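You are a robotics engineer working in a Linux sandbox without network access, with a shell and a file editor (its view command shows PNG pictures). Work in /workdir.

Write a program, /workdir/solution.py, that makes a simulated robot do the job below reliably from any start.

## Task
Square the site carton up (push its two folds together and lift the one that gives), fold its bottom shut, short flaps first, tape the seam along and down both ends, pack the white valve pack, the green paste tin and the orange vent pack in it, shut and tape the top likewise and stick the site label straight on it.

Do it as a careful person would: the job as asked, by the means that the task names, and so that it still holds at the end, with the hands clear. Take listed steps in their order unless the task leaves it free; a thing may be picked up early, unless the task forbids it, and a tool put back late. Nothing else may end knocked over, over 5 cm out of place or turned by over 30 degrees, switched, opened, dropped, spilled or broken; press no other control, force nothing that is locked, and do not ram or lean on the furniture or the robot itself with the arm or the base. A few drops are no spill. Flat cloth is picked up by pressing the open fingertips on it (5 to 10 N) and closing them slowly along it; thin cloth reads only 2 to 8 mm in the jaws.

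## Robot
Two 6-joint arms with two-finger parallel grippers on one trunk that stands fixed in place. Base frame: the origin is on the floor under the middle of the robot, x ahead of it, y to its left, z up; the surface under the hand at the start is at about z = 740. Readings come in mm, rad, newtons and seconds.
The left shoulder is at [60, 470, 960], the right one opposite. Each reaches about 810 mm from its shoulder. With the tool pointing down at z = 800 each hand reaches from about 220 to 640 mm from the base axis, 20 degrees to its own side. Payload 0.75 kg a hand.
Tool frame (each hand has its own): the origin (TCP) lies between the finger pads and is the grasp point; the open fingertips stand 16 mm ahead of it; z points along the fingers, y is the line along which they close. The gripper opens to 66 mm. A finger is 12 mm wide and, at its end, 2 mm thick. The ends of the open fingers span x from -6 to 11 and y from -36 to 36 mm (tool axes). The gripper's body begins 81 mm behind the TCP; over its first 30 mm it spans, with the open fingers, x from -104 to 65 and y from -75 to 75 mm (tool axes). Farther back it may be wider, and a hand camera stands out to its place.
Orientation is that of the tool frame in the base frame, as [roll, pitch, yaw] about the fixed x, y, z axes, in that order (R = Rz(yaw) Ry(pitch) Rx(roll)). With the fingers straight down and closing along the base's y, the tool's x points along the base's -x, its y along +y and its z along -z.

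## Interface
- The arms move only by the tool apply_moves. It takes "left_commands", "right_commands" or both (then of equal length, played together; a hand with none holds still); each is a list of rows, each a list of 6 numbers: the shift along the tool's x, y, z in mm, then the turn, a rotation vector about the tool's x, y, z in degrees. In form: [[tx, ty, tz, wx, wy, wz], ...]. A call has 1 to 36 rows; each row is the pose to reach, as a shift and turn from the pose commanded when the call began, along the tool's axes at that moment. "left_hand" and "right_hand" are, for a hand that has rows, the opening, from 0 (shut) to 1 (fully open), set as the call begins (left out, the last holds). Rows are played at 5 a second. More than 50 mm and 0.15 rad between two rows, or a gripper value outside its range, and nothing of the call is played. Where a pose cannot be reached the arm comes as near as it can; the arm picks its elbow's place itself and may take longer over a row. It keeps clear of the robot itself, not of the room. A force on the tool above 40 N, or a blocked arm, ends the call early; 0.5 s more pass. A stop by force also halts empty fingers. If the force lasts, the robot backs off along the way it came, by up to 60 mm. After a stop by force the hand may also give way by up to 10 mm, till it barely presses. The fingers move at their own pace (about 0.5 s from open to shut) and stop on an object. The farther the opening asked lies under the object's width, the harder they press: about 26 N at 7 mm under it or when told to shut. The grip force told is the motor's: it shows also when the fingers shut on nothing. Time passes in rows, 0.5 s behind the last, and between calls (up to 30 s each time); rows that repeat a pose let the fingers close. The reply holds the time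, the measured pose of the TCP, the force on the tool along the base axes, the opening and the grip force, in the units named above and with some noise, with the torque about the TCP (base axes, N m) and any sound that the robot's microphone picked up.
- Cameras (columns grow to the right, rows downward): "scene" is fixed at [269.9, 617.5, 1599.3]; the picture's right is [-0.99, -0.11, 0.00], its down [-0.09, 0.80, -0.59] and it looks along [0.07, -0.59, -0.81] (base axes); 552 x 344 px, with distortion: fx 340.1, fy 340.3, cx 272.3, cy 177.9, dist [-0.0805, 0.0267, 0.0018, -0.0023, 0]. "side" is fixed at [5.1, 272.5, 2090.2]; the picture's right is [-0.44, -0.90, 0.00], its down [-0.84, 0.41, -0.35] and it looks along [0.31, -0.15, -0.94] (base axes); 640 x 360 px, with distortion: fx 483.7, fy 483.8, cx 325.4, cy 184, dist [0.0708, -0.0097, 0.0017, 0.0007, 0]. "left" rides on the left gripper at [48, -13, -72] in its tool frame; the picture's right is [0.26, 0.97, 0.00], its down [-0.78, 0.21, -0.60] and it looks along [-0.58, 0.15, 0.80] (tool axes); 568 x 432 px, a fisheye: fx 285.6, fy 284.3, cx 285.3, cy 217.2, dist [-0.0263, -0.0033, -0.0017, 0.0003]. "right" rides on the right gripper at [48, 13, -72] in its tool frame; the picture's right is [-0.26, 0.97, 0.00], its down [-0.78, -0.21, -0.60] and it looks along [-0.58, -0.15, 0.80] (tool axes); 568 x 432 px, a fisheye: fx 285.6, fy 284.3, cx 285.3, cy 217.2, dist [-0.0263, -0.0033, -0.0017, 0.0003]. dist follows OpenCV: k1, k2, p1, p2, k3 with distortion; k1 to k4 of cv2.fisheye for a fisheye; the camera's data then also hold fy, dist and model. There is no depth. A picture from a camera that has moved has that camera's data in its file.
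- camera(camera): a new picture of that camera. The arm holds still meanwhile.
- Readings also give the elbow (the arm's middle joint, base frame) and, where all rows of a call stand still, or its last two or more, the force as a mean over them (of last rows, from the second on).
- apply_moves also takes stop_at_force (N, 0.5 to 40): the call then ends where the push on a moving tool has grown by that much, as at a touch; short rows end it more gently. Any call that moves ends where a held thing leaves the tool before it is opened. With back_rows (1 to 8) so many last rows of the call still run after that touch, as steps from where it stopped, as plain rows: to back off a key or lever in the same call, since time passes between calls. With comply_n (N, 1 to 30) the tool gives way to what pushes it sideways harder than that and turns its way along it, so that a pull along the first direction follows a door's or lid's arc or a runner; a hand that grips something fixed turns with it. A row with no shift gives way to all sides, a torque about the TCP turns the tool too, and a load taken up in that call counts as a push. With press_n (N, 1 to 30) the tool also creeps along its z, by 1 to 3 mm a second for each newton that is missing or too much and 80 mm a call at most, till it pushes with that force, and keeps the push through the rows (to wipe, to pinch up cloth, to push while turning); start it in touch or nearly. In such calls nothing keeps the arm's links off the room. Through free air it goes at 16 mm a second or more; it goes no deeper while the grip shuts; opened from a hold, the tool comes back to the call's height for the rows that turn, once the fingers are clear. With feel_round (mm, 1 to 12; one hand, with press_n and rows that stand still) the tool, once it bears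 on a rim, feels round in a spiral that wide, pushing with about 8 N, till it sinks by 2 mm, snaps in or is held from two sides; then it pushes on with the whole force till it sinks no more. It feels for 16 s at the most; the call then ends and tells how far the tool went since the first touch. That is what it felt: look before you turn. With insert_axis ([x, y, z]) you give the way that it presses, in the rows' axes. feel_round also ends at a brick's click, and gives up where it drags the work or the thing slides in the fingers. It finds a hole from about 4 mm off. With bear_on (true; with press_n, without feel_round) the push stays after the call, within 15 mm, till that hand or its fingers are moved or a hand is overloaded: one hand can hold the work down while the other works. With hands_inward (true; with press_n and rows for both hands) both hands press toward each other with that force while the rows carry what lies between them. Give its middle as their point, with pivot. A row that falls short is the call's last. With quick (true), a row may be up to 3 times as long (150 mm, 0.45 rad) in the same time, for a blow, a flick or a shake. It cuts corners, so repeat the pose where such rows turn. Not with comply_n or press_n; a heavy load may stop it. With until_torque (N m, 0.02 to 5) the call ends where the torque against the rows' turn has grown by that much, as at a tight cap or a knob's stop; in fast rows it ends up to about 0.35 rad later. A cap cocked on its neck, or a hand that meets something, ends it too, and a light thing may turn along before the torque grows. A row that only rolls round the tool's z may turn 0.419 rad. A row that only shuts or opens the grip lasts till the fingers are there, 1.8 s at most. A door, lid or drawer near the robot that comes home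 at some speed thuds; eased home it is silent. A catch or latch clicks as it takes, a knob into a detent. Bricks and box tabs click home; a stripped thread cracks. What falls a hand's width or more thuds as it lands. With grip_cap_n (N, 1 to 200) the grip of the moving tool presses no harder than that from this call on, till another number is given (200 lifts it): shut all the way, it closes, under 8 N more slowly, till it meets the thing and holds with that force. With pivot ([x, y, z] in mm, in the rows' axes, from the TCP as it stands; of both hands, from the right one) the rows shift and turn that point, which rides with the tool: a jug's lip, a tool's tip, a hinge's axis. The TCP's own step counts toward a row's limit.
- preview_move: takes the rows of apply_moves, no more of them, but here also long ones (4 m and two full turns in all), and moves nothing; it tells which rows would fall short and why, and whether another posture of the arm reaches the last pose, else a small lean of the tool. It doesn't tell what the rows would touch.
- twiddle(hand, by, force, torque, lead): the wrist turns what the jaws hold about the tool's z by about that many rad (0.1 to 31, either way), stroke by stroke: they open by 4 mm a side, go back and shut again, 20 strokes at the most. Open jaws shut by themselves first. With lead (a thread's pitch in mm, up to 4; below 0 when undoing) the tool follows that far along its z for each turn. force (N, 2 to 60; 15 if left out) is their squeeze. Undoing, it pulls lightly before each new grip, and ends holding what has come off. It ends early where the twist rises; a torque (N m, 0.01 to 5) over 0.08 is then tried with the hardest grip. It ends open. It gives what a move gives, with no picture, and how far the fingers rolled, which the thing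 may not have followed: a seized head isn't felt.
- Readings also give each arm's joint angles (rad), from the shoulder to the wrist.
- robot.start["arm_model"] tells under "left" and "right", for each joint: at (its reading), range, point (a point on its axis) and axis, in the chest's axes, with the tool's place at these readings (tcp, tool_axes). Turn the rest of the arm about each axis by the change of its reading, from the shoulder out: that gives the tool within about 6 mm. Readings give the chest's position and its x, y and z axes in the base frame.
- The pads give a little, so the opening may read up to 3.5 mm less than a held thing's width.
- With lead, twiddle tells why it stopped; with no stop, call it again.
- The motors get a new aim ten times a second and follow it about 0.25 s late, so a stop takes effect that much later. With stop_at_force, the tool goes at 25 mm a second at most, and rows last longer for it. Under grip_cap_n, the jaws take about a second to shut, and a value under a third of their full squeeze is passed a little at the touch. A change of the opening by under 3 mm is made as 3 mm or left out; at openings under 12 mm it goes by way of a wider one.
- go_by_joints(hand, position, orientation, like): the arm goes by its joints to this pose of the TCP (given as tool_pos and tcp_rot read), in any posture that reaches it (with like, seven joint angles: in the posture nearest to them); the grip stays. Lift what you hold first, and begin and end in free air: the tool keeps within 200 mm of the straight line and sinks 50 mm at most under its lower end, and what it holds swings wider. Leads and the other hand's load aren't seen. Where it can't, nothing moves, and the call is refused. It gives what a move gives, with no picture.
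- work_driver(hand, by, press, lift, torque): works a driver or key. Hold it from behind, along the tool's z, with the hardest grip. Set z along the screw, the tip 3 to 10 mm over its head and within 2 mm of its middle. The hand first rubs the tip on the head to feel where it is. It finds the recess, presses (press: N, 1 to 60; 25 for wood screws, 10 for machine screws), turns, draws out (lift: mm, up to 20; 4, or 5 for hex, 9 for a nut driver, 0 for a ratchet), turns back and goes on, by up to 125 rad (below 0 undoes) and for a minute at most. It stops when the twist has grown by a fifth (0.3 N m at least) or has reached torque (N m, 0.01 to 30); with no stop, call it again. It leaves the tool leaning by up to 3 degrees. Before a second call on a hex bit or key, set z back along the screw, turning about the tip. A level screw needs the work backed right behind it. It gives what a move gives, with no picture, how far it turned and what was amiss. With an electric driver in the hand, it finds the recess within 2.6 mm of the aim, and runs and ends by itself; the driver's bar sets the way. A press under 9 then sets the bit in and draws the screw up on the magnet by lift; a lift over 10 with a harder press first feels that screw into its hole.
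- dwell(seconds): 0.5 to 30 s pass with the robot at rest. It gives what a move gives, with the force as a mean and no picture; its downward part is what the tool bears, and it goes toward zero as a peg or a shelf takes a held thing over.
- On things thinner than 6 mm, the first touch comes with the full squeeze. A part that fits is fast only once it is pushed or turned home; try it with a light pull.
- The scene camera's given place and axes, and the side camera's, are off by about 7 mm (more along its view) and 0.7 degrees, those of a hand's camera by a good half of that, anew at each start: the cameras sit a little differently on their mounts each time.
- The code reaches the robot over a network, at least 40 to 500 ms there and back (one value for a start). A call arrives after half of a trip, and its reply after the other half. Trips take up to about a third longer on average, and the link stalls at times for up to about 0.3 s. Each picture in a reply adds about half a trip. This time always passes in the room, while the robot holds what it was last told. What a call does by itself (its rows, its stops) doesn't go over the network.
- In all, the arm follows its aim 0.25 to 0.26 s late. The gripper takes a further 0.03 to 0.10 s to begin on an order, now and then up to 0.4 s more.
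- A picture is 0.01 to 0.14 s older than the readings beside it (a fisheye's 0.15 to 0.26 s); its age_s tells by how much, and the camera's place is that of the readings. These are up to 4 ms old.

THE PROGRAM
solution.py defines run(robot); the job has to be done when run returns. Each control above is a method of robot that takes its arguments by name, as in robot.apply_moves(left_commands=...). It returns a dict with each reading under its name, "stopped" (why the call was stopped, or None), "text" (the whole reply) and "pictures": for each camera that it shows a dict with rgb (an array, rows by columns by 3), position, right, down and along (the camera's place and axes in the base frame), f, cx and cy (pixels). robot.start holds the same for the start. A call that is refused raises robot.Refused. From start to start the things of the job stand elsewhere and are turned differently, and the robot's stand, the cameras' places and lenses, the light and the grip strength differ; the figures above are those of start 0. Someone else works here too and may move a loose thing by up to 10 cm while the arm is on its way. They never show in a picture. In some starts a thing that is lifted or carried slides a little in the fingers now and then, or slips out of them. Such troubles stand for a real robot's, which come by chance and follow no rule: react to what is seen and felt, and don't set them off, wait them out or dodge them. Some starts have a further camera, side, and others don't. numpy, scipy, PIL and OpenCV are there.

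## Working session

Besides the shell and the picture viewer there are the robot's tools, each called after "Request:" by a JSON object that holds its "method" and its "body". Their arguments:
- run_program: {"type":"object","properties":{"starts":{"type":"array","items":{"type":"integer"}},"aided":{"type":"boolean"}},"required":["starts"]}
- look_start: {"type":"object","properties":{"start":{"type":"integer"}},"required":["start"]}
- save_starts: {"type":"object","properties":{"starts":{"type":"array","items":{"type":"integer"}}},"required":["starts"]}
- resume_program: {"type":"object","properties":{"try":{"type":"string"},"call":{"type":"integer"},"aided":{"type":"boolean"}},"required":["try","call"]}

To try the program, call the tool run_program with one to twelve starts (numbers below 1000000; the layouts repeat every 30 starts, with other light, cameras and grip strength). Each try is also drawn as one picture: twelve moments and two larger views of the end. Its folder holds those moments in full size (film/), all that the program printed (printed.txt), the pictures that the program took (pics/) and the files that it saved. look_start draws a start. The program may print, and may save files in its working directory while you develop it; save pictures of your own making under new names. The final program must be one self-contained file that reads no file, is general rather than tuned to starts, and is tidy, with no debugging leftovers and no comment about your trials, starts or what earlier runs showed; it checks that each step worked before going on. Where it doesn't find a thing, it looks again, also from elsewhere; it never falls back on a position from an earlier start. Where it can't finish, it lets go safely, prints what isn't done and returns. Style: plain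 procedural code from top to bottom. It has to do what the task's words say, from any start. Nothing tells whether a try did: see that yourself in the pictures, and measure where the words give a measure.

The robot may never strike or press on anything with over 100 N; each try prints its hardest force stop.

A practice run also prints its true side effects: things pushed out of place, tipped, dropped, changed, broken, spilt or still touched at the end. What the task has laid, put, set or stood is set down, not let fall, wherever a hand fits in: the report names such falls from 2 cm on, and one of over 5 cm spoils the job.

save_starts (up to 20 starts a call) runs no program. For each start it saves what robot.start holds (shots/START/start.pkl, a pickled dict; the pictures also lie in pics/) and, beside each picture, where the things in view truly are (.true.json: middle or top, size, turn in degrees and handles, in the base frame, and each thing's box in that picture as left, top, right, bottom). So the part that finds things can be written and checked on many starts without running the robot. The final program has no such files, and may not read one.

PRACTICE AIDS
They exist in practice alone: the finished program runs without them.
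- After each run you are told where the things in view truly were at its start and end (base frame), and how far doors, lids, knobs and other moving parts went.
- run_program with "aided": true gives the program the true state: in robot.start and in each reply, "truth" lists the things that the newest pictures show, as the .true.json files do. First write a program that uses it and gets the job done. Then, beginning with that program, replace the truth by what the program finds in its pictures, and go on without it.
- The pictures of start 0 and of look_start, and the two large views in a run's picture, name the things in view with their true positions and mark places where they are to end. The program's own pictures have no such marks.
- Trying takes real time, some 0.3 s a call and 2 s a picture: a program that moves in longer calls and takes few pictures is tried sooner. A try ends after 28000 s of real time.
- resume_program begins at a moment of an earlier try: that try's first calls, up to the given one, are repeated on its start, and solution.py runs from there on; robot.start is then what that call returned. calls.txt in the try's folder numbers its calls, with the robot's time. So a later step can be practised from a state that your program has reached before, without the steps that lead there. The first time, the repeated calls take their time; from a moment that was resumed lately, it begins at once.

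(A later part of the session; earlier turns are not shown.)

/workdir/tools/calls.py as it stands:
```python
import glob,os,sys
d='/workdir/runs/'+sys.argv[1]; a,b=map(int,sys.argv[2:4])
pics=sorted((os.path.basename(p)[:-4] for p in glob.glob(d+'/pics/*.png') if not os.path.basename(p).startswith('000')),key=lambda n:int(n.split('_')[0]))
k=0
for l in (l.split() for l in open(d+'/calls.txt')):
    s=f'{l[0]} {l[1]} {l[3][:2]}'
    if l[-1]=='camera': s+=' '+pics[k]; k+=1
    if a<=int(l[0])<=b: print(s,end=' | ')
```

```bash
cd /workdir && python3 tools/calls.py 112_start123 430 800; echo; cat tools/sheet2.py
```

```text
430 887.4 ap | 431 889.0 ap | 432 892.5 ap | 433 896.7 ap | 434 898.1 ap | 435 901.0 ap | 436 905.4 ap | 437 906.5 dw | 438 906.6 ca 487_left | 439 910.3 ap | 440 911.7 ap | 441 912.9 dw | 442 913.0 ca 491_right | 443 917.5 ap | 444 918.6 dw | 445 918.8 ca 495_left | 446 922.7 ap | 447 923.8 dw | 448 923.9 ca 498_right | 449 930.0 ap | 450 932.1 ap | 451 933.2 dw | 452 933.3 ca 502_left | 453 935.6 ap | 454 938.6 ap | 455 940.4 ap | 456 944.2 ap | 457 947.6 ap | 458 949.2 ap | 459 950.9 ap | 460 952.3 ap | 461 954.3 ap | 462 955.1 ap | 463 957.8 ap | 464 958.9 dw | 465 959.0 ca 515_left | 466 963.5 ap | 467 964.6 dw | 468 964.7 ca 518_right | 469 967.9 ap | 470 969.9 ap | 471 971.0 dw | 472 971.1 ca 523_right | 473 973.6 ap | 474 976.8 ap | 475 978.6 ap | 476 983.6 ap | 477 985.6 ap | 478 986.5 ap | 479 987.3 ap | 480 988.4 dw | 481 988.5 ca 532_right | 482 992.1 ap | 483 993.0 ap | 484 994.1 dw | 485 994.2 ca 536_right | 486 998.1 ap | 487 1000.2 ap | 488 1001.6 ap | 489 1007.0 ap | 490 1009.0 ap | 491 1010.2 dw | 492 1010.3 ca 543_right | 493 1014.8 ap | 494 1015.9 dw | 495 1016.0 ca 546_left | 496 1018.3 ap | 497 1019.4 dw | 498 1019.5 ca 550_right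 | 499 1024.1 ap | 500 1025.2 dw | 501 1025.3 ca 553_left | 502 1032.7 ap | 503 1034.7 ap | 504 1035.8 dw | 505 1036.0 ca 557_left | 506 1038.5 ap | 507 1041.9 ap | 508 1043.5 ap | 509 1047.1 ap | 510 1050.4 ap | 511 1054.2 ap | 512 1055.8 ap | 513 1057.5 ap | 514 1058.9 ap | 515 1060.9 ap | 516 1061.8 ap | 517 1064.2 ap | 518 1065.3 dw | 519 1065.4 ca 571_left | 520 1069.8 ap | 521 1071.0 dw | 522 1071.1 ca 574_right | 523 1074.2 ap | 524 1076.3 ap | 525 1077.4 dw | 526 1077.5 ca 579_right | 527 1080.0 ap | 528 1083.2 ap | 529 1085.5 ap | 530 1087.6 dw | 531 1088.8 ap | 532 1090.2 ap | 533 1094.0 ap | 534 1094.9 ap | 535 1099.5 ap | 536 1101.0 ap | 537 1105.5 ap | 538 1106.6 dw | 539 1106.7 ca 592_left | 540 1108.8 ap | 541 1109.9 dw | 542 1110.0 ca 595_right | 543 1113.1 ap | 544 1114.2 dw | 545 1114.3 ca 598_right | 546 1117.4 ap | 547 1118.5 dw | 548 1118.6 ca 601_left | 549 1121.3 ap | 550 1122.5 dw | 551 1122.6 ca 604_left | 552 1125.8 ap | 553 1126.9 dw | 554 1127.0 ca 607_right | 555 1129.5 ap | 556 1130.6 dw | 557 1130.7 ca 610_right | 558 1132.8 ap | 559 1134.0 dw | 560 1134.1 ca 614_left | 561 1136.0 ap | 562 1137.1 dw | 563 1137.2 ca 617_right | 564 1142.1 ap | 565 1144.8 ap | 566 1145.9 dw | 567 1146.0 ca 621_left | 568 1149.2 ap | 569 1150.4 dw | 570 1150.5 ca 624_right | 571 1154.5 ap | 572 1155.6 dw | 573 1155.7 ca 627_left | 574 1158.8 ap | 575 1159.9 dw | 576 1160.0 ca 630_right | 577 1163.3 ap | 578 1165.1 ap | 579 1166.2 dw | 580 1166.3 ca 634_right | 581 1168.8 ap | 582 1172.2 ap | 583 1173.9 ap | 584 1177.7 ap | 585 1179.8 dw | 586 1181.0 ap | 587 1182.5 ap | 588 1186.3 ap | 589 1187.1 ap | 590 1191.6 ap | 591 1193.0 ap | 592 1197.9 ap | 593 1199.0 dw | 594 1199.1 ca 649_left | 595 1202.0 ap | 596 1203.1 dw | 597 1203.2 ca 652_right | 598 1206.2 ap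 | 599 1207.3 dw | 600 1207.4 ca 655_right | 601 1210.3 ap | 602 1211.5 dw | 603 1211.6 ca 658_left | 604 1214.1 ap | 605 1215.2 dw | 606 1215.3 ca 661_left | 607 1218.3 ap | 608 1219.5 dw | 609 1219.7 ca 664_right | 610 1222.2 ap | 611 1223.3 dw | 612 1223.4 ca 667_right | 613 1225.6 ap | 614 1226.8 dw | 615 1226.8 ca 670_left | 616 1228.7 ap | 617 1229.8 dw | 618 1230.0 ca 673_right | 619 1232.0 ap | 620 1234.0 ap | 621 1235.1 dw | 622 1235.2 ca 677_left | 623 1238.5 ap | 624 1239.7 dw | 625 1239.8 ca 680_right | 626 1243.0 ap | 627 1244.1 dw | 628 1244.2 ca 683_left | 629 1247.7 ap | 630 1248.8 dw | 631 1249.0 ca 686_right | 632 1252.4 ap | 633 1254.2 ap | 634 1255.3 dw | 635 1255.5 ca 690_right | 636 1257.9 ap | 637 1261.5 ap | 638 1263.2 ap | 639 1271.0 ap | 640 1274.0 ap | 641 1274.8 ap | 642 1278.3 ap | 643 1279.1 ap | 644 1284.3 ap | 645 1286.5 ap | 646 1287.9 ap | 647 1294.2 ap | 648 1296.2 ap | 649 1297.3 dw | 650 1297.5 ca 706_right | 651 1302.2 ap | 652 1303.3 dw | 653 1303.4 ca 709_left | 654 1305.8 ap | 655 1306.9 dw | 656 1307.0 ca 712_right | 657 1311.7 ap | 658 1312.8 dw | 659 1312.9 ca 715_left | 660 1317.3 ap | 661 1318.4 dw | 662 1318.5 ca 718_right | 663 1324.8 ap | 664 1326.9 ap | 665 1328.0 dw | 666 1328.1 ca 723_left | 667 1330.4 ap | 668 1333.8 ap | 669 1335.7 ap | 670 1339.7 ap | 671 1341.3 ap | 672 1342.9 ap | 673 1344.3 ap | 674 1346.4 ap | 675 1347.2 ap | 676 1349.7 ap | 677 1350.8 dw | 678 1350.8 ca 735_left | 679 1355.6 ap | 680 1356.7 dw | 681 1356.8 ca 738_right | 682 1359.8 ap | 683 1361.8 ap | 684 1362.9 dw | 685 1363.0 ca 742_right | 686 1365.5 ap | 687 1369.0 ap | 688 1370.6 ap | 689 1376.2 ap | 690 1378.2 ap | 691 1379.0 ap | 692 1380.0 ap | 693 1380.8 ap | 694 1384.2 ap | 695 1385.0 ap | 696 1386.7 ap | 697 1388.8 ap | 698 1390.2 ap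 | 699 1394.4 ap | 700 1396.5 ap | 701 1397.7 ap | 702 1398.8 dw | 703 1398.9 ca 761_right | 704 1403.6 ap | 705 1404.7 dw | 706 1404.8 ca 764_left | 707 1407.2 ap | 708 1408.3 dw | 709 1408.4 ca 767_right | 710 1412.9 ap | 711 1413.7 ap | 712 1414.6 ap | 713 1415.4 ap | 714 1419.0 ap | 715 1420.6 ap | 716 1422.6 ap | 717 1425.3 ap | 718 1427.5 ap | 719 1430.3 ap | 720 1432.8 ap | 721 1433.9 dw | 722 1434.0 ca 780_left | 723 1437.3 ap | 724 1438.7 ap | 725 1439.8 dw | 726 1439.9 ca 784_right | 727 1445.0 ap | 728 1447.4 ap | 729 1449.2 ap | 730 1450.0 ap | 731 1451.9 ap | 732 1457.1 ap | 733 1459.1 ap | 734 1461.3 ap | 735 1464.2 ap | 736 1466.8 ap | 737 1468.6 ap | 738 1470.8 ap | 739 1473.4 ap | 740 1477.3 ap | 741 1478.4 dw | 742 1478.5 ca 801_left | 743 1480.8 ap | 744 1482.2 ap | 745 1483.3 dw | 746 1483.5 ca 805_right | 747 1486.7 ap | 748 1488.7 ap | 749 1491.0 ap | 750 1493.2 ap | 751 1495.8 ap | 752 1496.7 ap | 753 1497.8 dw | 754 1497.9 ca 813_left | 755 1500.2 ap | 756 1501.6 ap | 757 1502.7 dw | 758 1502.8 ca 817_right | 759 1506.0 ap | 760 1508.1 ap | 761 1508.9 ap | 762 1509.7 ap | 763 1510.5 ap | 764 1512.3 ap | 765 1517.6 ap | 766 1519.6 ap | 767 1521.8 ap | 768 1524.5 ap | 769 1527.1 ap | 770 1528.9 ap | 771 1531.2 ap | 772 1533.8 ap | 773 1536.2 ap | 774 1537.3 dw | 775 1537.4 ca 834_left | 776 1539.7 ap | 777 1541.3 ap | 778 1542.5 dw | 779 1542.6 ca 838_right | 780 1546.4 ap | 781 1548.8 ap | 782 1550.9 ap | 783 1551.7 ap | 784 1553.3 ap | 785 1554.2 ap | 786 1556.7 ap | 787 1557.5 ap | 788 1558.3 ap | 789 1559.2 ap | 790 1562.2 ap | 791 1567.2 ap | 792 1568.7 ap | 793 1571.1 ap | 794 1575.1 ap | 795 1576.2 dw | 796 1576.3 ca 856_left | 797 1578.6 ap | 798 1580.0 ap | 799 1581.2 dw | 800 1581.3 ca 860_right | 
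import sys, cv2, numpy as np
d=sys.argv[1]; names=sys.argv[2:]
ims=[]
for n in names:
    im=cv2.imread(f"runs/{d}/pics/{n}.png"); im=cv2.resize(im,(568,432)); cv2.putText(im,n,(5,20),0,0.7,(0,0,255),2); ims.append(im)
while len(ims)%3: ims.append(np.zeros_like(ims[0]))
cv2.imwrite("view/sheet.png",np.vstack([np.hstack(ims[i:i+3]) for i in range(0,len(ims),3)]))
```

```bash
cd /workdir && python3 tools/sheet2.py 112_start123 574_right 579_right 595_right 630_right 634_right 652_right 686_right 690_right 706_right
```

```text
(no output)
```

View /workdir/view/sheet.png

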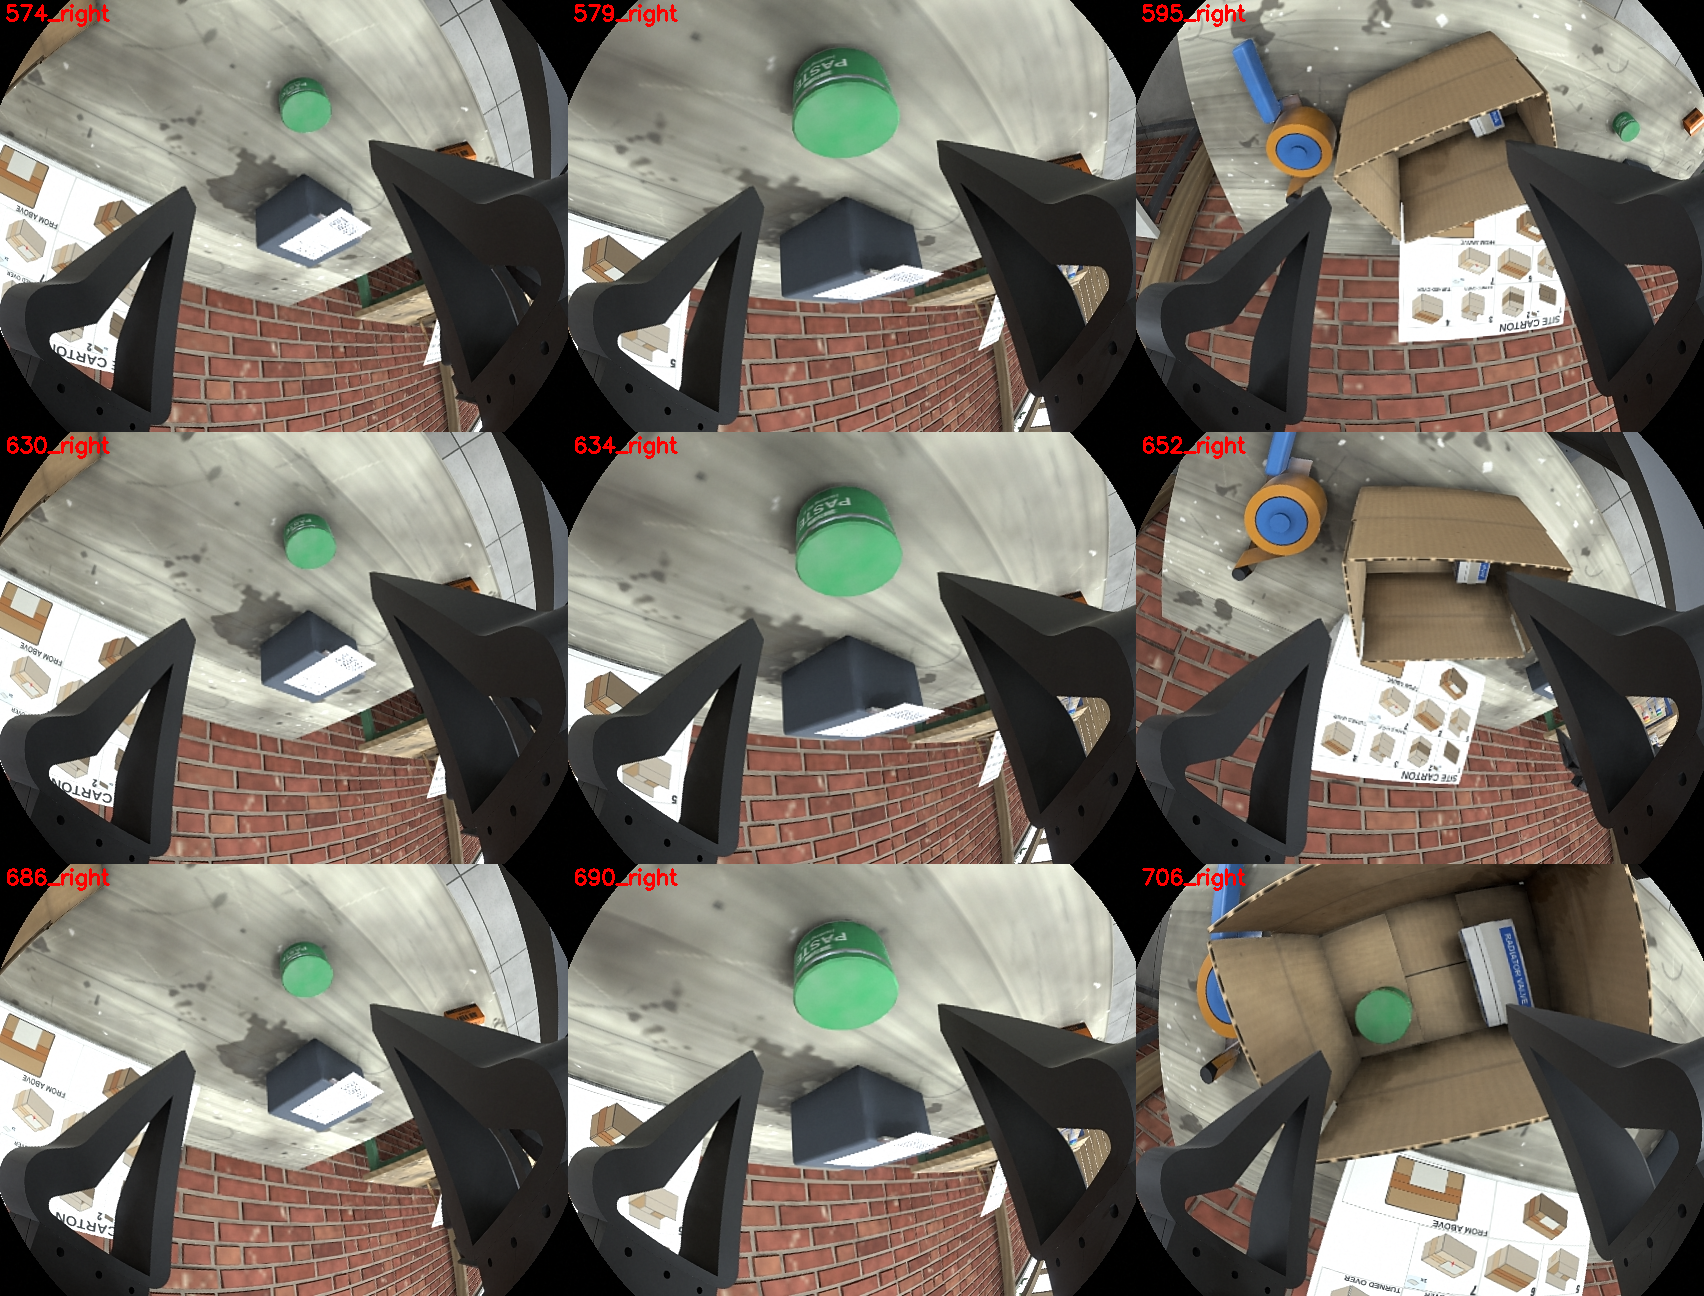

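Request:
{"method": "run_program", "body": {"starts": [129,130,131,132,133,134,135,136,138,139,140,141]}}

```text
start 129: the program ran to its end; ended at 1749 s after 843 calls; force stops 0; side effects: none; picture: runs/113_start129/film.png
truly, at the start (base frame, mm): site carton middle [504.0, -208.0, 742.0], turned -74.0 degrees; white valve pack middle [384.0, 36.0, 759.0], turned -36.0 degrees; site carton inside top [461.0, -220.0, 818.0], turned -74.0 degrees; green paste tin middle [350.0, 196.0, 758.0], turned 153.0 degrees; orange vent pack middle [520.0, 145.0, 756.0], turned -163.0 degrees; site label middle [580.0, 0.0, 815.0], turned -90.0 degrees; site carton left bottom flap middle [413.0, -198.0, 748.0], turned to 0.0 degrees (shut 90.0, open 0.0); site carton front bottom flap middle [419.0, -233.0, 742.0], turned to 0.0 degrees (shut 90.0, open 0.0); site carton left wall middle [494.0, -174.0, 748.0], turned to 2.0 degrees (shut 90.0, open 0.0); site carton back bottom flap middle [461.0, -377.0, 751.0], turned to 0.0 degrees (shut 90.0, open 0.0); site carton left top flap middle [576.0, -150.0, 748.0], turned to 0.0 degrees (shut 90.0, open 0.0); site carton back wall middle [547.0, -351.0, 751.0], turned to 178.0 degrees (shut 90.0, open 0.0); site carton front top flap middle [589.0, -182.0, 742.0], turned to 0.0 degrees (shut 90.0, open 0.0); site carton back top flap middle [632.0, -326.0, 751.0], turned to 0.0 degrees (shut 90.0, open 0.0); label feeder middle [606.0, 0.0, 777.0], turned -90.0 degrees; blue tape gun middle [500.0, -558.0, 769.0], turned 17.0 degrees
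truly, at the end (base frame, mm): site carton middle [487.0, -105.0, 792.0], turned -36.0 degrees; white valve pack middle [395.0, -121.0, 766.0], turned -122.0 degrees; green paste tin middle [514.0, -179.0, 765.0], turned 145.0 degrees; orange vent pack middle [455.0, -146.0, 759.0], turned -125.0 degrees; site label middle [459.0, -140.0, 845.0], turned -125.0 degrees; blue tape gun middle [502.0, -558.0, 769.0], turned 17.0 degrees; site carton back top flap middle [418.0, -198.0, 843.0], turned to 90.1 degrees (shut 90.0, open 0.0); site carton back wall middle [395.0, -229.0, 792.0], turned to 89.3 degrees (shut 90.0, open 0.0); site carton right top flap middle [501.0, -209.0, 839.0], turned to 89.9 degrees (shut 90.0, open 0.0)
truly, parts that move: site carton left bottom flap turns from 90 (shut) to 0 (open) degrees: 0 at the start, 0 to 136.2 on the way, 89.7 at the end; site carton front bottom flap turns from 90 (shut) to 0 (open) degrees: 0 at the start, -5.4 to 90.3 on the way, 90 at the end; site carton left wall turns from 90 (shut) to 0 (open) degrees: 2 at the start, 2 to 135 on the way, 90.7 at the end; site carton back bottom flap turns from 90 (shut) to 0 (open) degrees: 0 at the start, -0.3 to 90.3 on the way, 90 at the end; site carton left top flap turns from 90 (shut) to 0 (open) degrees: 0 at the start, 0 to 129.3 on the way, 89.9 at the end; site carton back wall turns from 90 (shut) to 0 (open) degrees: 178 at the start, 45 to 178 on the way, 89.3 at the end; site carton front top flap turns from 90 (shut) to 0 (open) degrees: 0 at the start, -0.4 to 90.3 on the way, 90.3 at the end; site carton back top flap turns from 90 (shut) to 0 (open) degrees: 0 at the start, -1.5 to 90.3 on the way, 90.1 at the end
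Tape: 227 mm along the seam, and down the ends 50 mm and 50 mm
Tape: 227 mm along the seam, and down the ends 50 mm and 50 mm
Label: 0.6 degrees askew
The carton is packed, taped and labelled.

start 130: the program ran to its end; ended at 1822 s after 905 calls; force stops 3, the hardest at 40 N; side effects: none; picture: runs/113_start130/film.png
truly, at the start (base frame, mm): site carton middle [465.0, -25.0, 742.0], turned -90.0 degrees; white valve pack middle [434.0, 189.0, 759.0], turned 125.0 degrees; site carton inside top [420.0, -25.0, 818.0], turned -90.0 degrees; green paste tin middle [552.0, 355.0, 758.0], turned 177.0 degrees; orange vent pack middle [342.0, 299.0, 756.0], turned 30.0 degrees; site label middle [580.0, 200.0, 815.0], turned -90.0 degrees; site carton front bottom flap middle [376.0, -25.0, 742.0], turned to 0.0 degrees (shut 90.0, open 0.0); site carton left bottom flap middle [380.0, 10.0, 748.0], turned to 0.0 degrees (shut 90.0, open 0.0); site carton back bottom flap middle [376.0, -175.0, 751.0], turned to 0.0 degrees (shut 90.0, open 0.0); site carton left wall middle [465.0, 10.0, 748.0], turned to 2.0 degrees (shut 90.0, open 0.0); site carton right bottom flap middle [380.0, -210.0, 744.0], turned to -0.0 degrees (shut 90.0, open 0.0); site carton back wall middle [465.0, -175.0, 751.0], turned to 178.0 degrees (shut 90.0, open 0.0); site carton right wall middle [465.0, -210.0, 744.0], turned to 2.0 degrees (shut 90.0, open 0.0); site carton left top flap middle [550.0, 10.0, 748.0], turned to 0.0 degrees (shut 90.0, open 0.0); site carton front top flap middle [554.0, -25.0, 742.0], turned to 0.0 degrees (shut 90.0, open 0.0); site carton back top flap middle [554.0, -175.0, 751.0], turned to 0.0 degrees (shut 90.0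, open 0.0)
truly, at the end (base frame, mm): site carton middle [477.0, -99.0, 792.0], turned -41.0 degrees; white valve pack middle [388.0, -104.0, 766.0], turned 49.0 degrees; green paste tin middle [499.0, -173.0, 765.0], turned 167.0 degrees; orange vent pack middle [445.0, -136.0, 759.0], turned 49.0 degrees; site label middle [447.0, -130.0, 845.0], turned -132.0 degrees; blue tape gun middle [469.0, -431.0, 769.0], turned 10.0 degrees; site carton back top flap middle [400.0, -185.0, 843.0], turned to 90.2 degrees (shut 90.0, open 0.0); site carton right top flap middle [482.0, -205.0, 839.0], turned to 90.0 degrees (shut 90.0, open 0.0); site carton back wall middle [375.0, -213.0, 792.0], turned to 89.4 degrees (shut 90.0, open 0.0)
truly, parts that move: site carton front bottom flap turns from 90 (shut) to 0 (open) degrees: 0 at the start, -3.7 to 90.3 on the way, 90 at the end; site carton left bottom flap turns from 90 (shut) to 0 (open) degrees: 0 at the start, 0 to 139 on the way, 89.7 at the end; site carton back bottom flap turns from 90 (shut) to 0 (open) degrees: 0 at the start, -0.2 to 90.3 on the way, 90 at the end; site carton left wall turns from 90 (shut) to 0 (open) degrees: 2 at the start, 2 to 135 on the way, 90.6 at the end; site carton right bottom flap turns from 90 (shut) to 0 (open) degrees: -0 at the start, -0.3 to 137.3 on the way, 89.7 at the end; site carton back wall turns from 90 (shut) to 0 (open) degrees: 178 at the start, 45 to 178 on the way, 89.4 at the end; site carton right wall turns from 90 (shut) to 0 (open) degrees: 2 at the start, 2 to 135 on the way, 90.6 at the end; site carton left top flap turns from 90 (shut) to 0 (open) degrees: 0 at the start, 0 to 124.7 on the way, 90 at the end
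Tape: 227 mm along the seam, and down the ends 50 mm and 50 mm
Mishap: stopped in row 4 (right hand): the force on the tool passed its limit at 40 N (the readings are from after the stop); the commanded pose is now the measured one
While letting go: stopped in row 4 (right hand): the force on the tool passed its limit at 40 N (the readings are from after the stop); the commanded pose is now the measured one
While letting go: stopped in row 4 (right hand): the force on the tool passed its limit at 40 N (the readings are from after the stop); the commanded pose is now the measured one
Tape: 227 mm along the seam, and down the ends 50 mm and 50 mm
Label: 0.7 degrees askew
The carton is packed, taped and labelled.

start 131: the program ran to its end; ended at 1825 s after 850 calls; force stops 0; side effects: none; picture: runs/113_start131/film.png
truly, at the start (base frame, mm): site carton middle [305.0, -123.0, 742.0], turned -92.0 degrees; white valve pack middle [342.0, 182.0, 759.0], turned -178.0 degrees; site carton inside top [261.0, -121.0, 818.0], turned -92.0 degrees; green paste tin middle [393.0, 345.0, 758.0], turned -134.0 degrees; orange vent pack middle [323.0, 102.0, 756.0], turned 90.0 degrees; site label middle [495.0, 132.0, 815.0], turned -72.0 degrees; label feeder middle [519.0, 140.0, 777.0], turned -72.0 degrees; site carton left wall middle [307.0, -88.0, 748.0], turned to 2.0 degrees (shut 90.0, open 0.0); site carton left top flap middle [392.0, -91.0, 748.0], turned to 0.0 degrees (shut 90.0, open 0.0); site carton front top flap middle [394.0, -127.0, 742.0], turned to 0.0 degrees (shut 90.0, open 0.0); site carton left bottom flap middle [222.0, -85.0, 748.0], turned to 0.0 degrees (shut 90.0, open 0.0); site carton front bottom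 flap middle [217.0, -119.0, 742.0], turned to 0.0 degrees (shut 90.0, open 0.0); site carton back wall middle [299.0, -273.0, 751.0], turned to 178.0 degrees (shut 90.0, open 0.0); site carton back top flap middle [388.0, -276.0, 751.0], turned to 0.0 degrees (shut 90.0, open 0.0); site carton back bottom flap middle [210.0, -269.0, 751.0], turned to 0.0 degrees (shut 90.0, open 0.0); blue tape gun middle [392.0, -494.0, 769.0], turned 24.0 degrees
truly, at the end (base frame, mm): site carton middle [465.0, -88.0, 792.0], turned -42.0 degrees; white valve pack middle [373.0, -91.0, 766.0], turned -130.0 degrees; site carton inside top [413.0, -145.0, 748.0], turned -42.0 degrees; green paste tin middle [484.0, -168.0, 765.0], turned -163.0 degrees; orange vent pack middle [428.0, -126.0, 759.0], turned -133.0 degrees; site label middle [433.0, -118.0, 845.0], turned -132.0 degrees; blue tape gun middle [405.0, -494.0, 769.0], turned 35.0 degrees; site carton right top flap middle [467.0, -194.0, 839.0], turned to 89.9 degrees (shut 90.0, open 0.0); site carton back top flap middle [385.0, -172.0, 843.0], turned to 90.2 degrees (shut 90.0, open 0.0); site carton back wall middle [360.0, -201.0, 792.0], turned to 89.3 degrees (shut 90.0, open 0.0)
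truly, parts that move: site carton left wall turns from 90 (shut) to 0 (open) degrees: 2 at the start, 2 to 135 on the way, 90.7 at the end; site carton left top flap turns from 90 (shut) to 0 (open) degrees: 0 at the start, 0 to 127.9 on the way, 89.9 at the end; site carton front top flap turns from 90 (shut) to 0 (open) degrees: 0 at the start, -0.5 to 90.3 on the way, 90.2 at the end; site carton left bottom flap turns from 90 (shut) to 0 (open) degrees: 0 at the start, 0 to 140.6 on the way, 89.7 at the end; site carton front bottom flap turns from 90 (shut) to 0 (open) degrees: 0 at the start, -4.4 to 90.3 on the way, 90 at the end; site carton back wall turns from 90 (shut) to 0 (open) degrees: 178 at the start, 45 to 178 on the way, 89.3 at the end; site carton back top flap turns from 90 (shut) to 0 (open) degrees: 0 at the start, -1.5 to 90.3 on the way, 90.2 at the end; site carton back bottom flap turns from 90 (shut) to 0 (open) degrees: 0 at the start, -0.5 to 90.3 on the way, 90 at the end
Tape: 227 mm along the seam, and down the ends 50 mm and 50 mm
Tape: 227 mm along the seam, and down the ends 50 mm and 50 mm
Label: 0.5 degrees askew
The carton is packed, taped and labelled.

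start 132: the program ran to its end; ended at 1993 s after 840 calls; force stops 0; side effects: none; picture: runs/113_start132/film.png
truly, at the start (base frame, mm): site carton middle [474.0, -157.0, 742.0], turned -65.0 degrees; white valve pack middle [567.0, 278.0, 759.0], turned -44.0 degrees; site carton inside top [433.0, -175.0, 818.0], turned -65.0 degrees; green paste tin middle [476.0, 76.0, 758.0], turned -139.0 degrees; orange vent pack middle [399.0, 293.0, 756.0], turned -46.0 degrees; site label middle [595.0, 100.0, 815.0], turned -110.0 degrees; site carton left bottom flap middle [382.0, -160.0, 748.0], turned to 0.0 degrees (shut 90.0, open 0.0); site carton front bottom flap middle [393.0, -194.0, 742.0], turned to 0.0 degrees (shut 90.0, open 0.0); site carton left wall middle [459.0, -125.0, 748.0], turned to 2.0 degrees (shut 90.0, open 0.0); label feeder middle [619.0, 92.0, 777.0], turned -110.0 degrees; site carton left top flap middle [536.0, -89.0, 748.0], turned to 0.0 degrees (shut 90.0, open 0.0); site carton back bottom flap middle [455.0, -330.0, 751.0], turned to 0.0 degrees (shut 90.0, open 0.0); site carton front top flap middle [554.0, -119.0, 742.0], turned to 0.0 degrees (shut 90.0, open 0.0)
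truly, at the end (base frame, mm): site carton middle [473.0, -96.0, 792.0], turned -41.0 degrees; white valve pack middle [381.0, -101.0, 766.0], turned -128.0 degrees; site carton inside top [422.0, -153.0, 748.0], turned -41.0 degrees; green paste tin middle [491.0, -171.0, 765.0], turned -124.0 degrees; orange vent pack middle [438.0, -133.0, 759.0], turned -131.0 degrees; site label middle [444.0, -128.0, 845.0], turned -130.0 degrees; blue tape gun middle [529.0, -491.0, 769.0], turned 1.0 degrees; site carton back top flap middle [396.0, -182.0, 843.0], turned to 90.1 degrees (shut 90.0, open 0.0); site carton right top flap middle [477.0, -202.0, 839.0], turned to 89.9 degrees (shut 90.0, open 0.0); site carton back wall middle [371.0, -211.0, 792.0], turned to 90.1 degrees (shut 90.0, open 0.0)
truly, parts that move: site carton left bottom flap turns from 90 (shut) to 0 (open) degrees: 0 at the start, -0.2 to 133 on the way, 89.7 at the end; site carton front bottom flap turns from 90 (shut) to 0 (open) degrees: 0 at the start, -5.3 to 90.3 on the way, 90 at the end; site carton left wall turns from 90 (shut) to 0 (open) degrees: 2 at the start, 2 to 135 on the way, 89.9 at the end; site carton left top flap turns from 90 (shut) to 0 (open) degrees: 0 at the start, 0 to 126.1 on the way, 89.9 at the end; site carton back bottom flap turns from 90 (shut) to 0 (open) degrees: 0 at the start, -0.6 to 90.3 on the way, 90 at the end; site carton front top flap turns from 90 (shut) to 0 (open) degrees: 0 at the start, -0.8 to 90.3 on the way, 90.2 at the end; site carton back wall turns from 90 (shut) to 0 (open) degrees: 178 at the start, 45 to 178 on the way, 90.1 at the end; site carton back top flap turns from 90 (shut) to 0 (open) degrees: 0 at the start, -1.7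 to 90.3 on the way, 90.1 at the end
Tape: 227 mm along the seam, and down the ends 50 mm and 48 mm
Tape: 227 mm along the seam, and down the ends 50 mm and 50 mm
Label: 1.0 degrees askew
The carton is packed, taped and labelled.

start 133: the program ran to its end; ended at 1831 s after 833 calls; force stops 0; side effects: none; picture: runs/113_start133/film.png
truly, at the start (base frame, mm): site carton middle [500.0, -203.0, 742.0], turned -62.0 degrees; white valve pack middle [391.0, -10.0, 759.0], turned -180.0 degrees; site carton inside top [460.0, -224.0, 818.0], turned -62.0 degrees; green paste tin middle [395.0, 219.0, 758.0], turned 18.0 degrees; orange vent pack middle [404.0, 119.0, 756.0], turned -120.0 degrees; site label middle [505.0, 40.0, 815.0], turned -104.0 degrees; site carton back bottom flap middle [491.0, -377.0, 751.0], turned to 0.0 degrees (shut 90.0, open 0.0); label feeder middle [530.0, 34.0, 777.0], turned -104.0 degrees; site carton front bottom flap middle [421.0, -244.0, 742.0], turned to 0.0 degrees (shut 90.0, open 0.0); site carton left bottom flap middle [408.0, -212.0, 748.0], turned to 0.0 degrees (shut 90.0, open 0.0); site carton back wall middle [570.0, -335.0, 751.0], turned to 178.0 degrees (shut 90.0, open 0.0); site carton left wall middle [483.0, -172.0, 748.0], turned to 2.0 degrees (shut 90.0, open 0.0); site carton back top flap middle [648.0, -294.0, 751.0], turned to 0.0 degrees (shut 90.0, open 0.0); site carton front top flap middle [578.0, -161.0, 742.0], turned to 0.0 degrees (shut 90.0, open 0.0); site carton left top flap middle [558.0, -132.0, 748.0], turned to 0.0 degrees (shut 90.0, open 0.0); blue tape gun middle [573.0, -595.0, 769.0], turned 33.0 degrees
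truly, at the end (base frame, mm): site carton middle [472.0, -104.0, 792.0], turned -42.0 degrees; white valve pack middle [382.0, -106.0, 766.0], turned 49.0 degrees; site carton inside top [421.0, -160.0, 748.0], turned -42.0 degrees; orange vent pack middle [438.0, -141.0, 759.0], turned -132.0 degrees; site label middle [440.0, -134.0, 845.0], turned -133.0 degrees; blue tape gun middle [574.0, -596.0, 769.0], turned 32.0 degrees; site carton back top flap middle [393.0, -188.0, 843.0], turned to 90.1 degrees (shut 90.0, open 0.0); site carton right top flap middle [475.0, -209.0, 839.0], turned to 89.9 degrees (shut 90.0, open 0.0); site carton back wall middle [368.0, -216.0, 792.0], turned to 89.5 degrees (shut 90.0, open 0.0)
truly, parts that move: site carton back bottom flap turns from 90 (shut) to 0 (open) degrees: 0 at the start, -0.2 to 90.3 on the way, 90 at the end; site carton front bottom flap turns from 90 (shut) to 0 (open) degrees: 0 at the start, -6.2 to 90.3 on the way, 90 at the end; site carton left bottom flap turns from 90 (shut) to 0 (open) degrees: 0 at the start, 0 to 136.9 on the way, 89.7 at the end; site carton back wall turns from 90 (shut) to 0 (open) degrees: 178 at the start, 45 to 178 on the way, 89.5 at the end; site carton left wall turns from 90 (shut) to 0 (open) degrees: 2 at the start, 2 to 135 on the way, 90.5 at the end; site carton back top flap turns from 90 (shut) to 0 (open) degrees: 0 at the start, -1.3 to 90.3 on the way, 90.1 at the end; site carton front top flap turns from 90 (shut) to 0 (open) degrees: 0 at the start, -1 to 90.3 on the way, 90.2 at the end; site carton left top flap turns from 90 (shut) to 0 (open) degrees: 0 at the start, 0 to 127.4 on the way, 89.9 at the end
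Tape: 227 mm along the seam, and down the ends 50 mm and 50 mm
Tape: 227 mm along the seam, and down the ends 50 mm and 50 mm
Label: -0.4 degrees askew
The carton is packed, taped and labelled.

start 134: the program ran to its end; ended at 1674 s after 848 calls; force stops 0; side effects: none; picture: runs/113_start134/film.png
truly, at the start (base frame, mm): site carton middle [454.0, -65.0, 742.0], turned -72.0 degrees; white valve pack middle [351.0, 137.0, 759.0], turned -166.0 degrees; site carton inside top [412.0, -78.0, 818.0], turned -72.0 degrees; green paste tin middle [653.0, 140.0, 758.0], turned -158.0 degrees; orange vent pack middle [383.0, 225.0, 756.0], turned -168.0 degrees; site label middle [515.0, 144.0, 815.0], turned -89.0 degrees; site carton back bottom flap middle [416.0, -235.0, 751.0], turned to 0.0 degrees (shut 90.0, open 0.0); site carton front bottom flap middle [370.0, -92.0, 742.0], turned to 0.0 degrees (shut 90.0, open 0.0); site carton left bottom flap middle [363.0, -57.0, 748.0], turned to 0.0 degrees (shut 90.0, open 0.0); site carton back wall middle [500.0, -207.0, 751.0], turned to 178.0 degrees (shut 90.0, open 0.0); site carton left wall middle [444.0, -31.0, 748.0], turned to 2.0 degrees (shut 90.0, open 0.0); label feeder middle [541.0, 144.0, 777.0], turned -89.0 degrees; site carton back top flap middle [585.0, -180.0, 751.0], turned to 0.0 degrees (shut 90.0, open 0.0); site carton front top flap middle [539.0, -38.0, 742.0], turned to 0.0 degrees (shut 90.0, open 0.0); site carton left top flap middle [524.0, -5.0, 748.0], turned to 0.0 degrees (shut 90.0, open 0.0); blue tape gun middle [501.0, -497.0, 769.0], turned -9.0 degrees
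truly, at the end (base frame, mm): site carton middle [458.0, -99.0, 792.0], turned -42.0 degrees; white valve pack middle [366.0, -103.0, 766.0], turned -129.0 degrees; site carton inside top [407.0, -157.0, 748.0], turned -42.0 degrees; green paste tin middle [473.0, -174.0, 765.0], turned -131.0 degrees; orange vent pack middle [423.0, -134.0, 759.0], turned -132.0 degrees; site label middle [427.0, -129.0, 845.0], turned -131.0 degrees; blue tape gun middle [501.0, -496.0, 769.0], turned -16.0 degrees; site carton back top flap middle [380.0, -184.0, 843.0], turned to 90.1 degrees (shut 90.0, open 0.0); site carton right top flap middle [462.0, -205.0, 839.0], turned to 90.0 degrees (shut 90.0, open 0.0); site carton back wall middle [354.0, -212.0, 792.0], turned to 89.2 degrees (shut 90.0, open 0.0)
truly, parts that move: site carton back bottom flap turns from 90 (shut) to 0 (open) degrees: 0 at the start, -0.4 to 90.3 on the way, 90 at the end; site carton front bottom flap turns from 90 (shut) to 0 (open) degrees: 0 at the start, -5.6 to 90.3 on the way, 90 at the end; site carton left bottom flap turns from 90 (shut) to 0 (open) degrees: 0 at the start, 0 to 137.2 on the way, 89.7 at the end; site carton back wall turns from 90 (shut) to 0 (open) degrees: 178 at the start, 45 to 178 on the way, 89.2 at the end; site carton left wall turns from 90 (shut) to 0 (open) degrees: 2 at the start, 2 to 135 on the way, 90.8 at the end; site carton back top flap turns from 90 (shut) to 0 (open) degrees: 0 at the start, -1.9 to 90.3 on the way, 90.1 at the end; site carton front top flap turns from 90 (shut) to 0 (open) degrees: 0 at the start, -0.9 to 90.3 on the way, 90.3 at the end; site carton left top flap turns from 90 (shut) to 0 (open) degrees: 0 at the start, 0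 to 126.6 on the way, 90 at the end
Tape: 227 mm along the seam, and down the ends 50 mm and 50 mm
Tape: 227 mm along the seam, and down the ends 50 mm and 50 mm
Label: 0.4 degrees askew
The carton is packed, taped and labelled.

start 135: the program ran to its end; ended at 1859 s after 912 calls; force stops 0; side effects: none; picture: runs/113_start135/film.png
truly, at the start (base frame, mm): site carton middle [480.0, -35.0, 742.0], turned -77.0 degrees; white valve pack middle [320.0, 238.0, 759.0], turned -82.0 degrees; site carton inside top [436.0, -46.0, 818.0], turned -77.0 degrees; green paste tin middle [463.0, 207.0, 758.0], turned -78.0 degrees; orange vent pack middle [469.0, 373.0, 756.0], turned -125.0 degrees; site label middle [567.0, 234.0, 815.0], turned -106.0 degrees; site carton left bottom flap middle [389.0, -21.0, 748.0], turned to 0.0 degrees (shut 90.0, open 0.0); site carton front bottom flap middle [393.0, -56.0, 742.0], turned to 0.0 degrees (shut 90.0, open 0.0); site carton left wall middle [472.0, -1.0, 748.0], turned to 2.0 degrees (shut 90.0, open 0.0); label feeder middle [592.0, 227.0, 777.0], turned -106.0 degrees; site carton back bottom flap middle [428.0, -202.0, 751.0], turned to 0.0 degrees (shut 90.0, open 0.0); site carton back wall middle [514.0, -181.0, 751.0], turned to 178.0 degrees (shut 90.0, open 0.0); site carton left top flap middle [554.0, 19.0, 748.0], turned to 0.0 degrees (shut 90.0, open 0.0); site carton front top flap middle [566.0, -15.0, 742.0], turned to 0.0 degrees (shut 90.0, open 0.0); site carton back top flap middle [601.0, -161.0, 751.0], turned to 0.0 degrees (shut 90.0, open 0.0)
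truly, at the end (base frame, mm): site carton middle [467.0, -104.0, 792.0], turned -42.0 degrees; white valve pack middle [378.0, -108.0, 766.0], turned 47.0 degrees; site carton inside top [415.0, -160.0, 748.0], turned -42.0 degrees; green paste tin middle [488.0, -178.0, 765.0], turned -91.0 degrees; orange vent pack middle [433.0, -144.0, 759.0], turned -132.0 degrees; site label middle [437.0, -134.0, 845.0], turned -132.0 degrees; blue tape gun middle [457.0, -473.0, 769.0], turned -10.0 degrees; site carton back top flap middle [388.0, -188.0, 843.0], turned to 90.1 degrees (shut 90.0, open 0.0); site carton right top flap middle [469.0, -210.0, 839.0], turned to 90.0 degrees (shut 90.0, open 0.0); site carton back wall middle [363.0, -217.0, 792.0], turned to 89.9 degrees (shut 90.0, open 0.0)
truly, parts that move: site carton left bottom flap turns from 90 (shut) to 0 (open) degrees: 0 at the start, -0.1 to 131.2 on the way, 89.7 at the end; site carton front bottom flap turns from 90 (shut) to 0 (open) degrees: 0 at the start, -4 to 90.3 on the way, 90 at the end; site carton left wall turns from 90 (shut) to 0 (open) degrees: 2 at the start, 2 to 131.6 on the way, 90.1 at the end; site carton back bottom flap turns from 90 (shut) to 0 (open) degrees: 0 at the start, -1.1 to 90.3 on the way, 90 at the end; site carton back wall turns from 90 (shut) to 0 (open) degrees: 178 at the start, 48.4 to 178 on the way, 89.9 at the end; site carton left top flap turns from 90 (shut) to 0 (open) degrees: 0 at the start, 0 to 125.9 on the way, 90 at the end; site carton front top flap turns from 90 (shut) to 0 (open) degrees: 0 at the start, 0 to 90.3 on the way, 90.3 at the end; site carton back top flap turns from 90 (shut) to 0 (open) degrees: 0 at the start, -1.7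 to 90.3 on the way, 90.1 at the end
Tape: 227 mm along the seam, and down the ends 50 mm and 50 mm
Tape: 227 mm along the seam, and down the ends 50 mm and 50 mm
Label: 0.1 degrees askew
The carton is packed, taped and labelled.

start 136: the program ran to its end; ended at 1932 s after 962 calls; force stops 0; side effects: none; picture: runs/113_start136/film.png
truly, at the start (base frame, mm): white valve pack middle [326.0, 12.0, 759.0], turned 38.0 degrees; site carton inside top [445.0, -165.0, 818.0], turned -130.0 degrees; green paste tin middle [440.0, 244.0, 758.0], turned -98.0 degrees; orange vent pack middle [324.0, 177.0, 756.0], turned -76.0 degrees; site label middle [481.0, 121.0, 815.0], turned -105.0 degrees; site carton back bottom flap middle [315.0, -251.0, 751.0], turned to 0.0 degrees (shut 90.0, open 0.0); site carton back wall middle [383.0, -308.0, 751.0], turned to 178.0 degrees (shut 90.0, open 0.0); site carton right bottom flap middle [295.0, -281.0, 744.0], turned to -0.0 degrees (shut 90.0, open 0.0); site carton front bottom flap middle [411.0, -136.0, 742.0], turned to 0.0 degrees (shut 90.0, open 0.0); site carton left bottom flap middle [436.0, -112.0, 748.0], turned to 0.0 degrees (shut 90.0, open 0.0); site carton left wall middle [502.0, -166.0, 748.0], turned to 2.0 degrees (shut 90.0, open 0.0); site carton back top flap middle [451.0, -365.0, 751.0], turned to 0.0 degrees (shut 90.0, open 0.0); site carton front top flap middle [547.0, -250.0, 742.0], turned to 0.0 degrees (shut 90.0, open 0.0); site carton left top flap middle [567.0, -220.0, 748.0], turned to 0.0 degrees (shut 90.0, open 0.0); label feeder middle [506.0, 115.0, 777.0], turned -105.0 degrees; blue tape gun middle [440.0, -549.0, 769.0], turned 3.0 degrees
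truly, at the end (base frame, mm): site carton middle [476.0, -96.0, 792.0], turned -42.0 degrees; white valve pack middle [387.0, -101.0, 766.0], turned 48.0 degrees; site carton inside top [425.0, -153.0, 748.0], turned -42.0 degrees; green paste tin middle [503.0, -176.0, 765.0], turned -43.0 degrees; orange vent pack middle [443.0, -134.0, 759.0], turned -131.0 degrees; site label middle [445.0, -126.0, 845.0], turned -132.0 degrees; blue tape gun middle [441.0, -548.0, 769.0], turned 2.0 degrees; site carton back top flap middle [399.0, -182.0, 843.0], turned to 90.1 degrees (shut 90.0, open 0.0); site carton right top flap middle [480.0, -202.0, 839.0], turned to 90.0 degrees (shut 90.0, open 0.0); site carton back wall middle [373.0, -210.0, 792.0], turned to 89.8 degrees (shut 90.0, open 0.0)
truly, parts that move: site carton back bottom flap turns from 90 (shut) to 0 (open) degrees: 0 at the start, -0.5 to 90.3 on the way, 90 at the end; site carton back wall turns from 90 (shut) to 0 (open) degrees: 178 at the start, 45 to 178 on the way, 89.8 at the end; site carton right bottom flap turns from 90 (shut) to 0 (open) degrees: -0 at the start, -0 to 136.2 on the way, 89.7 at the end; site carton front bottom flap turns from 90 (shut) to 0 (open) degrees: 0 at the start, -4 to 90.3 on the way, 90 at the end; site carton left bottom flap turns from 90 (shut) to 0 (open) degrees: 0 at the start, 0 to 136.1 on the way, 89.7 at the end; site carton left wall turns from 90 (shut) to 0 (open) degrees: 2 at the start, 2 to 135 on the way, 90.2 at the end; site carton back top flap turns from 90 (shut) to 0 (open) degrees: 0 at the start, -1.6 to 90.3 on the way, 90.1 at the end; site carton front top flap turns from 90 (shut) to 0 (open) degrees: 0 at the start, -0.7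 to 90.3 on the way, 90.3 at the end
Mishap: stopped in row 5 (right hand): the held thing left the tool; the commanded pose is now the measured one
Tape: 227 mm along the seam, and down the ends 50 mm and 50 mm
Tape: 227 mm along the seam, and down the ends 50 mm and 50 mm
Label: -0.1 degrees askew
The carton is packed, taped and labelled.

start 138: the program ran to its end; ended at 1883 s after 903 calls; force stops 0; side effects: none; picture: runs/113_start138/film.png
truly, at the start (base frame, mm): site carton middle [463.0, -66.0, 742.0], turned -84.0 degrees; white valve pack middle [387.0, 284.0, 759.0], turned 30.0 degrees; site carton inside top [418.0, -71.0, 818.0], turned -84.0 degrees; green paste tin middle [644.0, 158.0, 758.0], turned 81.0 degrees; orange vent pack middle [287.0, 13.0, 756.0], turned 73.0 degrees; site label middle [484.0, 141.0, 815.0], turned -95.0 degrees; site carton back bottom flap middle [389.0, -224.0, 751.0], turned to 0.0 degrees (shut 90.0, open 0.0); site carton front bottom flap middle [374.0, -75.0, 742.0], turned to 0.0 degrees (shut 90.0, open 0.0); site carton left bottom flap middle [375.0, -40.0, 748.0], turned to 0.0 degrees (shut 90.0, open 0.0); site carton back wall middle [477.0, -216.0, 751.0], turned to 178.0 degrees (shut 90.0, open 0.0); site carton left wall middle [459.0, -31.0, 748.0], turned to 2.0 degrees (shut 90.0, open 0.0); site carton right wall middle [481.0, -251.0, 744.0], turned to 2.0 degrees (shut 90.0, open 0.0); site carton back top flap middle [566.0, -207.0, 751.0], turned to 0.0 degrees (shut 90.0, open 0.0); site carton front top flap middle [551.0, -58.0, 742.0], turned to 0.0 degrees (shut 90.0, open 0.0); site carton left top flap middle [544.0, -23.0, 748.0], turned to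 0.0 degrees (shut 90.0, open 0.0); label feeder middle [510.0, 139.0, 777.0], turned -95.0 degrees
truly, at the end (base frame, mm): site carton middle [470.0, -99.0, 792.0], turned -41.0 degrees; white valve pack middle [380.0, -106.0, 766.0], turned 49.0 degrees; site carton inside top [419.0, -157.0, 748.0], turned -41.0 degrees; green paste tin middle [494.0, -174.0, 765.0], turned 142.0 degrees; orange vent pack middle [436.0, -137.0, 759.0], turned 49.0 degrees; site label middle [439.0, -130.0, 845.0], turned -131.0 degrees; blue tape gun middle [441.0, -434.0, 769.0], turned 16.0 degrees; site carton back top flap middle [393.0, -186.0, 843.0], turned to 90.1 degrees (shut 90.0, open 0.0); site carton right top flap middle [474.0, -206.0, 839.0], turned to 90.0 degrees (shut 90.0, open 0.0); site carton back wall middle [368.0, -215.0, 792.0], turned to 90.0 degrees (shut 90.0, open 0.0)
truly, parts that move: site carton back bottom flap turns from 90 (shut) to 0 (open) degrees: 0 at the start, -0.4 to 90.3 on the way, 90 at the end; site carton front bottom flap turns from 90 (shut) to 0 (open) degrees: 0 at the start, -6 to 90.3 on the way, 90 at the end; site carton left bottom flap turns from 90 (shut) to 0 (open) degrees: 0 at the start, 0 to 129.9 on the way, 89.7 at the end; site carton back wall turns from 90 (shut) to 0 (open) degrees: 178 at the start, 45 to 178 on the way, 90 at the end; site carton left wall turns from 90 (shut) to 0 (open) degrees: 2 at the start, 2 to 135 on the way, 90 at the end; site carton right wall turns from 90 (shut) to 0 (open) degrees: 2 at the start, 2 to 135 on the way, 90 at the end; site carton back top flap turns from 90 (shut) to 0 (open) degrees: 0 at the start, -2.3 to 90.3 on the way, 90.1 at the end; site carton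 front top flap turns from 90 (shut) to 0 (open) degrees: 0 at the start, -0.8 to 90.3 on the way, 90.3 at the end
Tape: 227 mm along the seam, and down the ends 50 mm and 50 mm
Mishap: the vent pack was not caught squarely
Tape: 227 mm along the seam, and down the ends 50 mm and 50 mm
Label: -0.1 degrees askew
The carton is packed, taped and labelled.

start 139: the program ran to its end; ended at 1605 s after 833 calls; force stops 0; side effects: none; picture: runs/113_start139/film.png
truly, at the start (base frame, mm): site carton middle [407.0, -155.0, 742.0], turned -68.0 degrees; white valve pack middle [381.0, 52.0, 759.0], turned 103.0 degrees; site carton inside top [365.0, -172.0, 818.0], turned -68.0 degrees; green paste tin middle [402.0, 211.0, 758.0], turned 176.0 degrees; orange vent pack middle [307.0, 237.0, 756.0], turned 20.0 degrees; site label middle [528.0, 108.0, 815.0], turned -107.0 degrees; site carton front bottom flap middle [324.0, -188.0, 742.0], turned to 0.0 degrees (shut 90.0, open 0.0); site carton left wall middle [394.0, -123.0, 748.0], turned to 2.0 degrees (shut 90.0, open 0.0); site carton left bottom flap middle [315.0, -154.0, 748.0], turned to 0.0 degrees (shut 90.0, open 0.0); site carton back wall middle [462.0, -295.0, 751.0], turned to 178.0 degrees (shut 90.0, open 0.0); site carton back bottom flap middle [380.0, -327.0, 751.0], turned to 0.0 degrees (shut 90.0, open 0.0); site carton right bottom flap middle [396.0, -359.0, 744.0], turned to -0.0 degrees (shut 90.0, open 0.0); site carton right wall middle [475.0, -327.0, 744.0], turned to 2.0 degrees (shut 90.0, open 0.0); site carton front top flap middle [489.0, -123.0, 742.0], turned to 0.0 degrees (shut 90.0, open 0.0); site carton left top flap middle [473.0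, -91.0, 748.0], turned to 0.0 degrees (shut 90.0, open 0.0); site carton back top flap middle [545.0, -262.0, 751.0], turned to 0.0 degrees (shut 90.0, open 0.0)
truly, at the end (base frame, mm): site carton middle [470.0, -96.0, 792.0], turned -40.0 degrees; white valve pack middle [376.0, -105.0, 766.0], turned 53.0 degrees; site carton inside top [421.0, -155.0, 748.0], turned -40.0 degrees; orange vent pack middle [435.0, -135.0, 759.0], turned 50.0 degrees; site label middle [439.0, -127.0, 845.0], turned -131.0 degrees; blue tape gun middle [518.0, -490.0, 769.0], turned 5.0 degrees; site carton back top flap middle [394.0, -183.0, 843.0], turned to 90.2 degrees (shut 90.0, open 0.0); site carton right top flap middle [477.0, -201.0, 839.0], turned to 90.0 degrees (shut 90.0, open 0.0); site carton back wall middle [369.0, -212.0, 792.0], turned to 89.0 degrees (shut 90.0, open 0.0)
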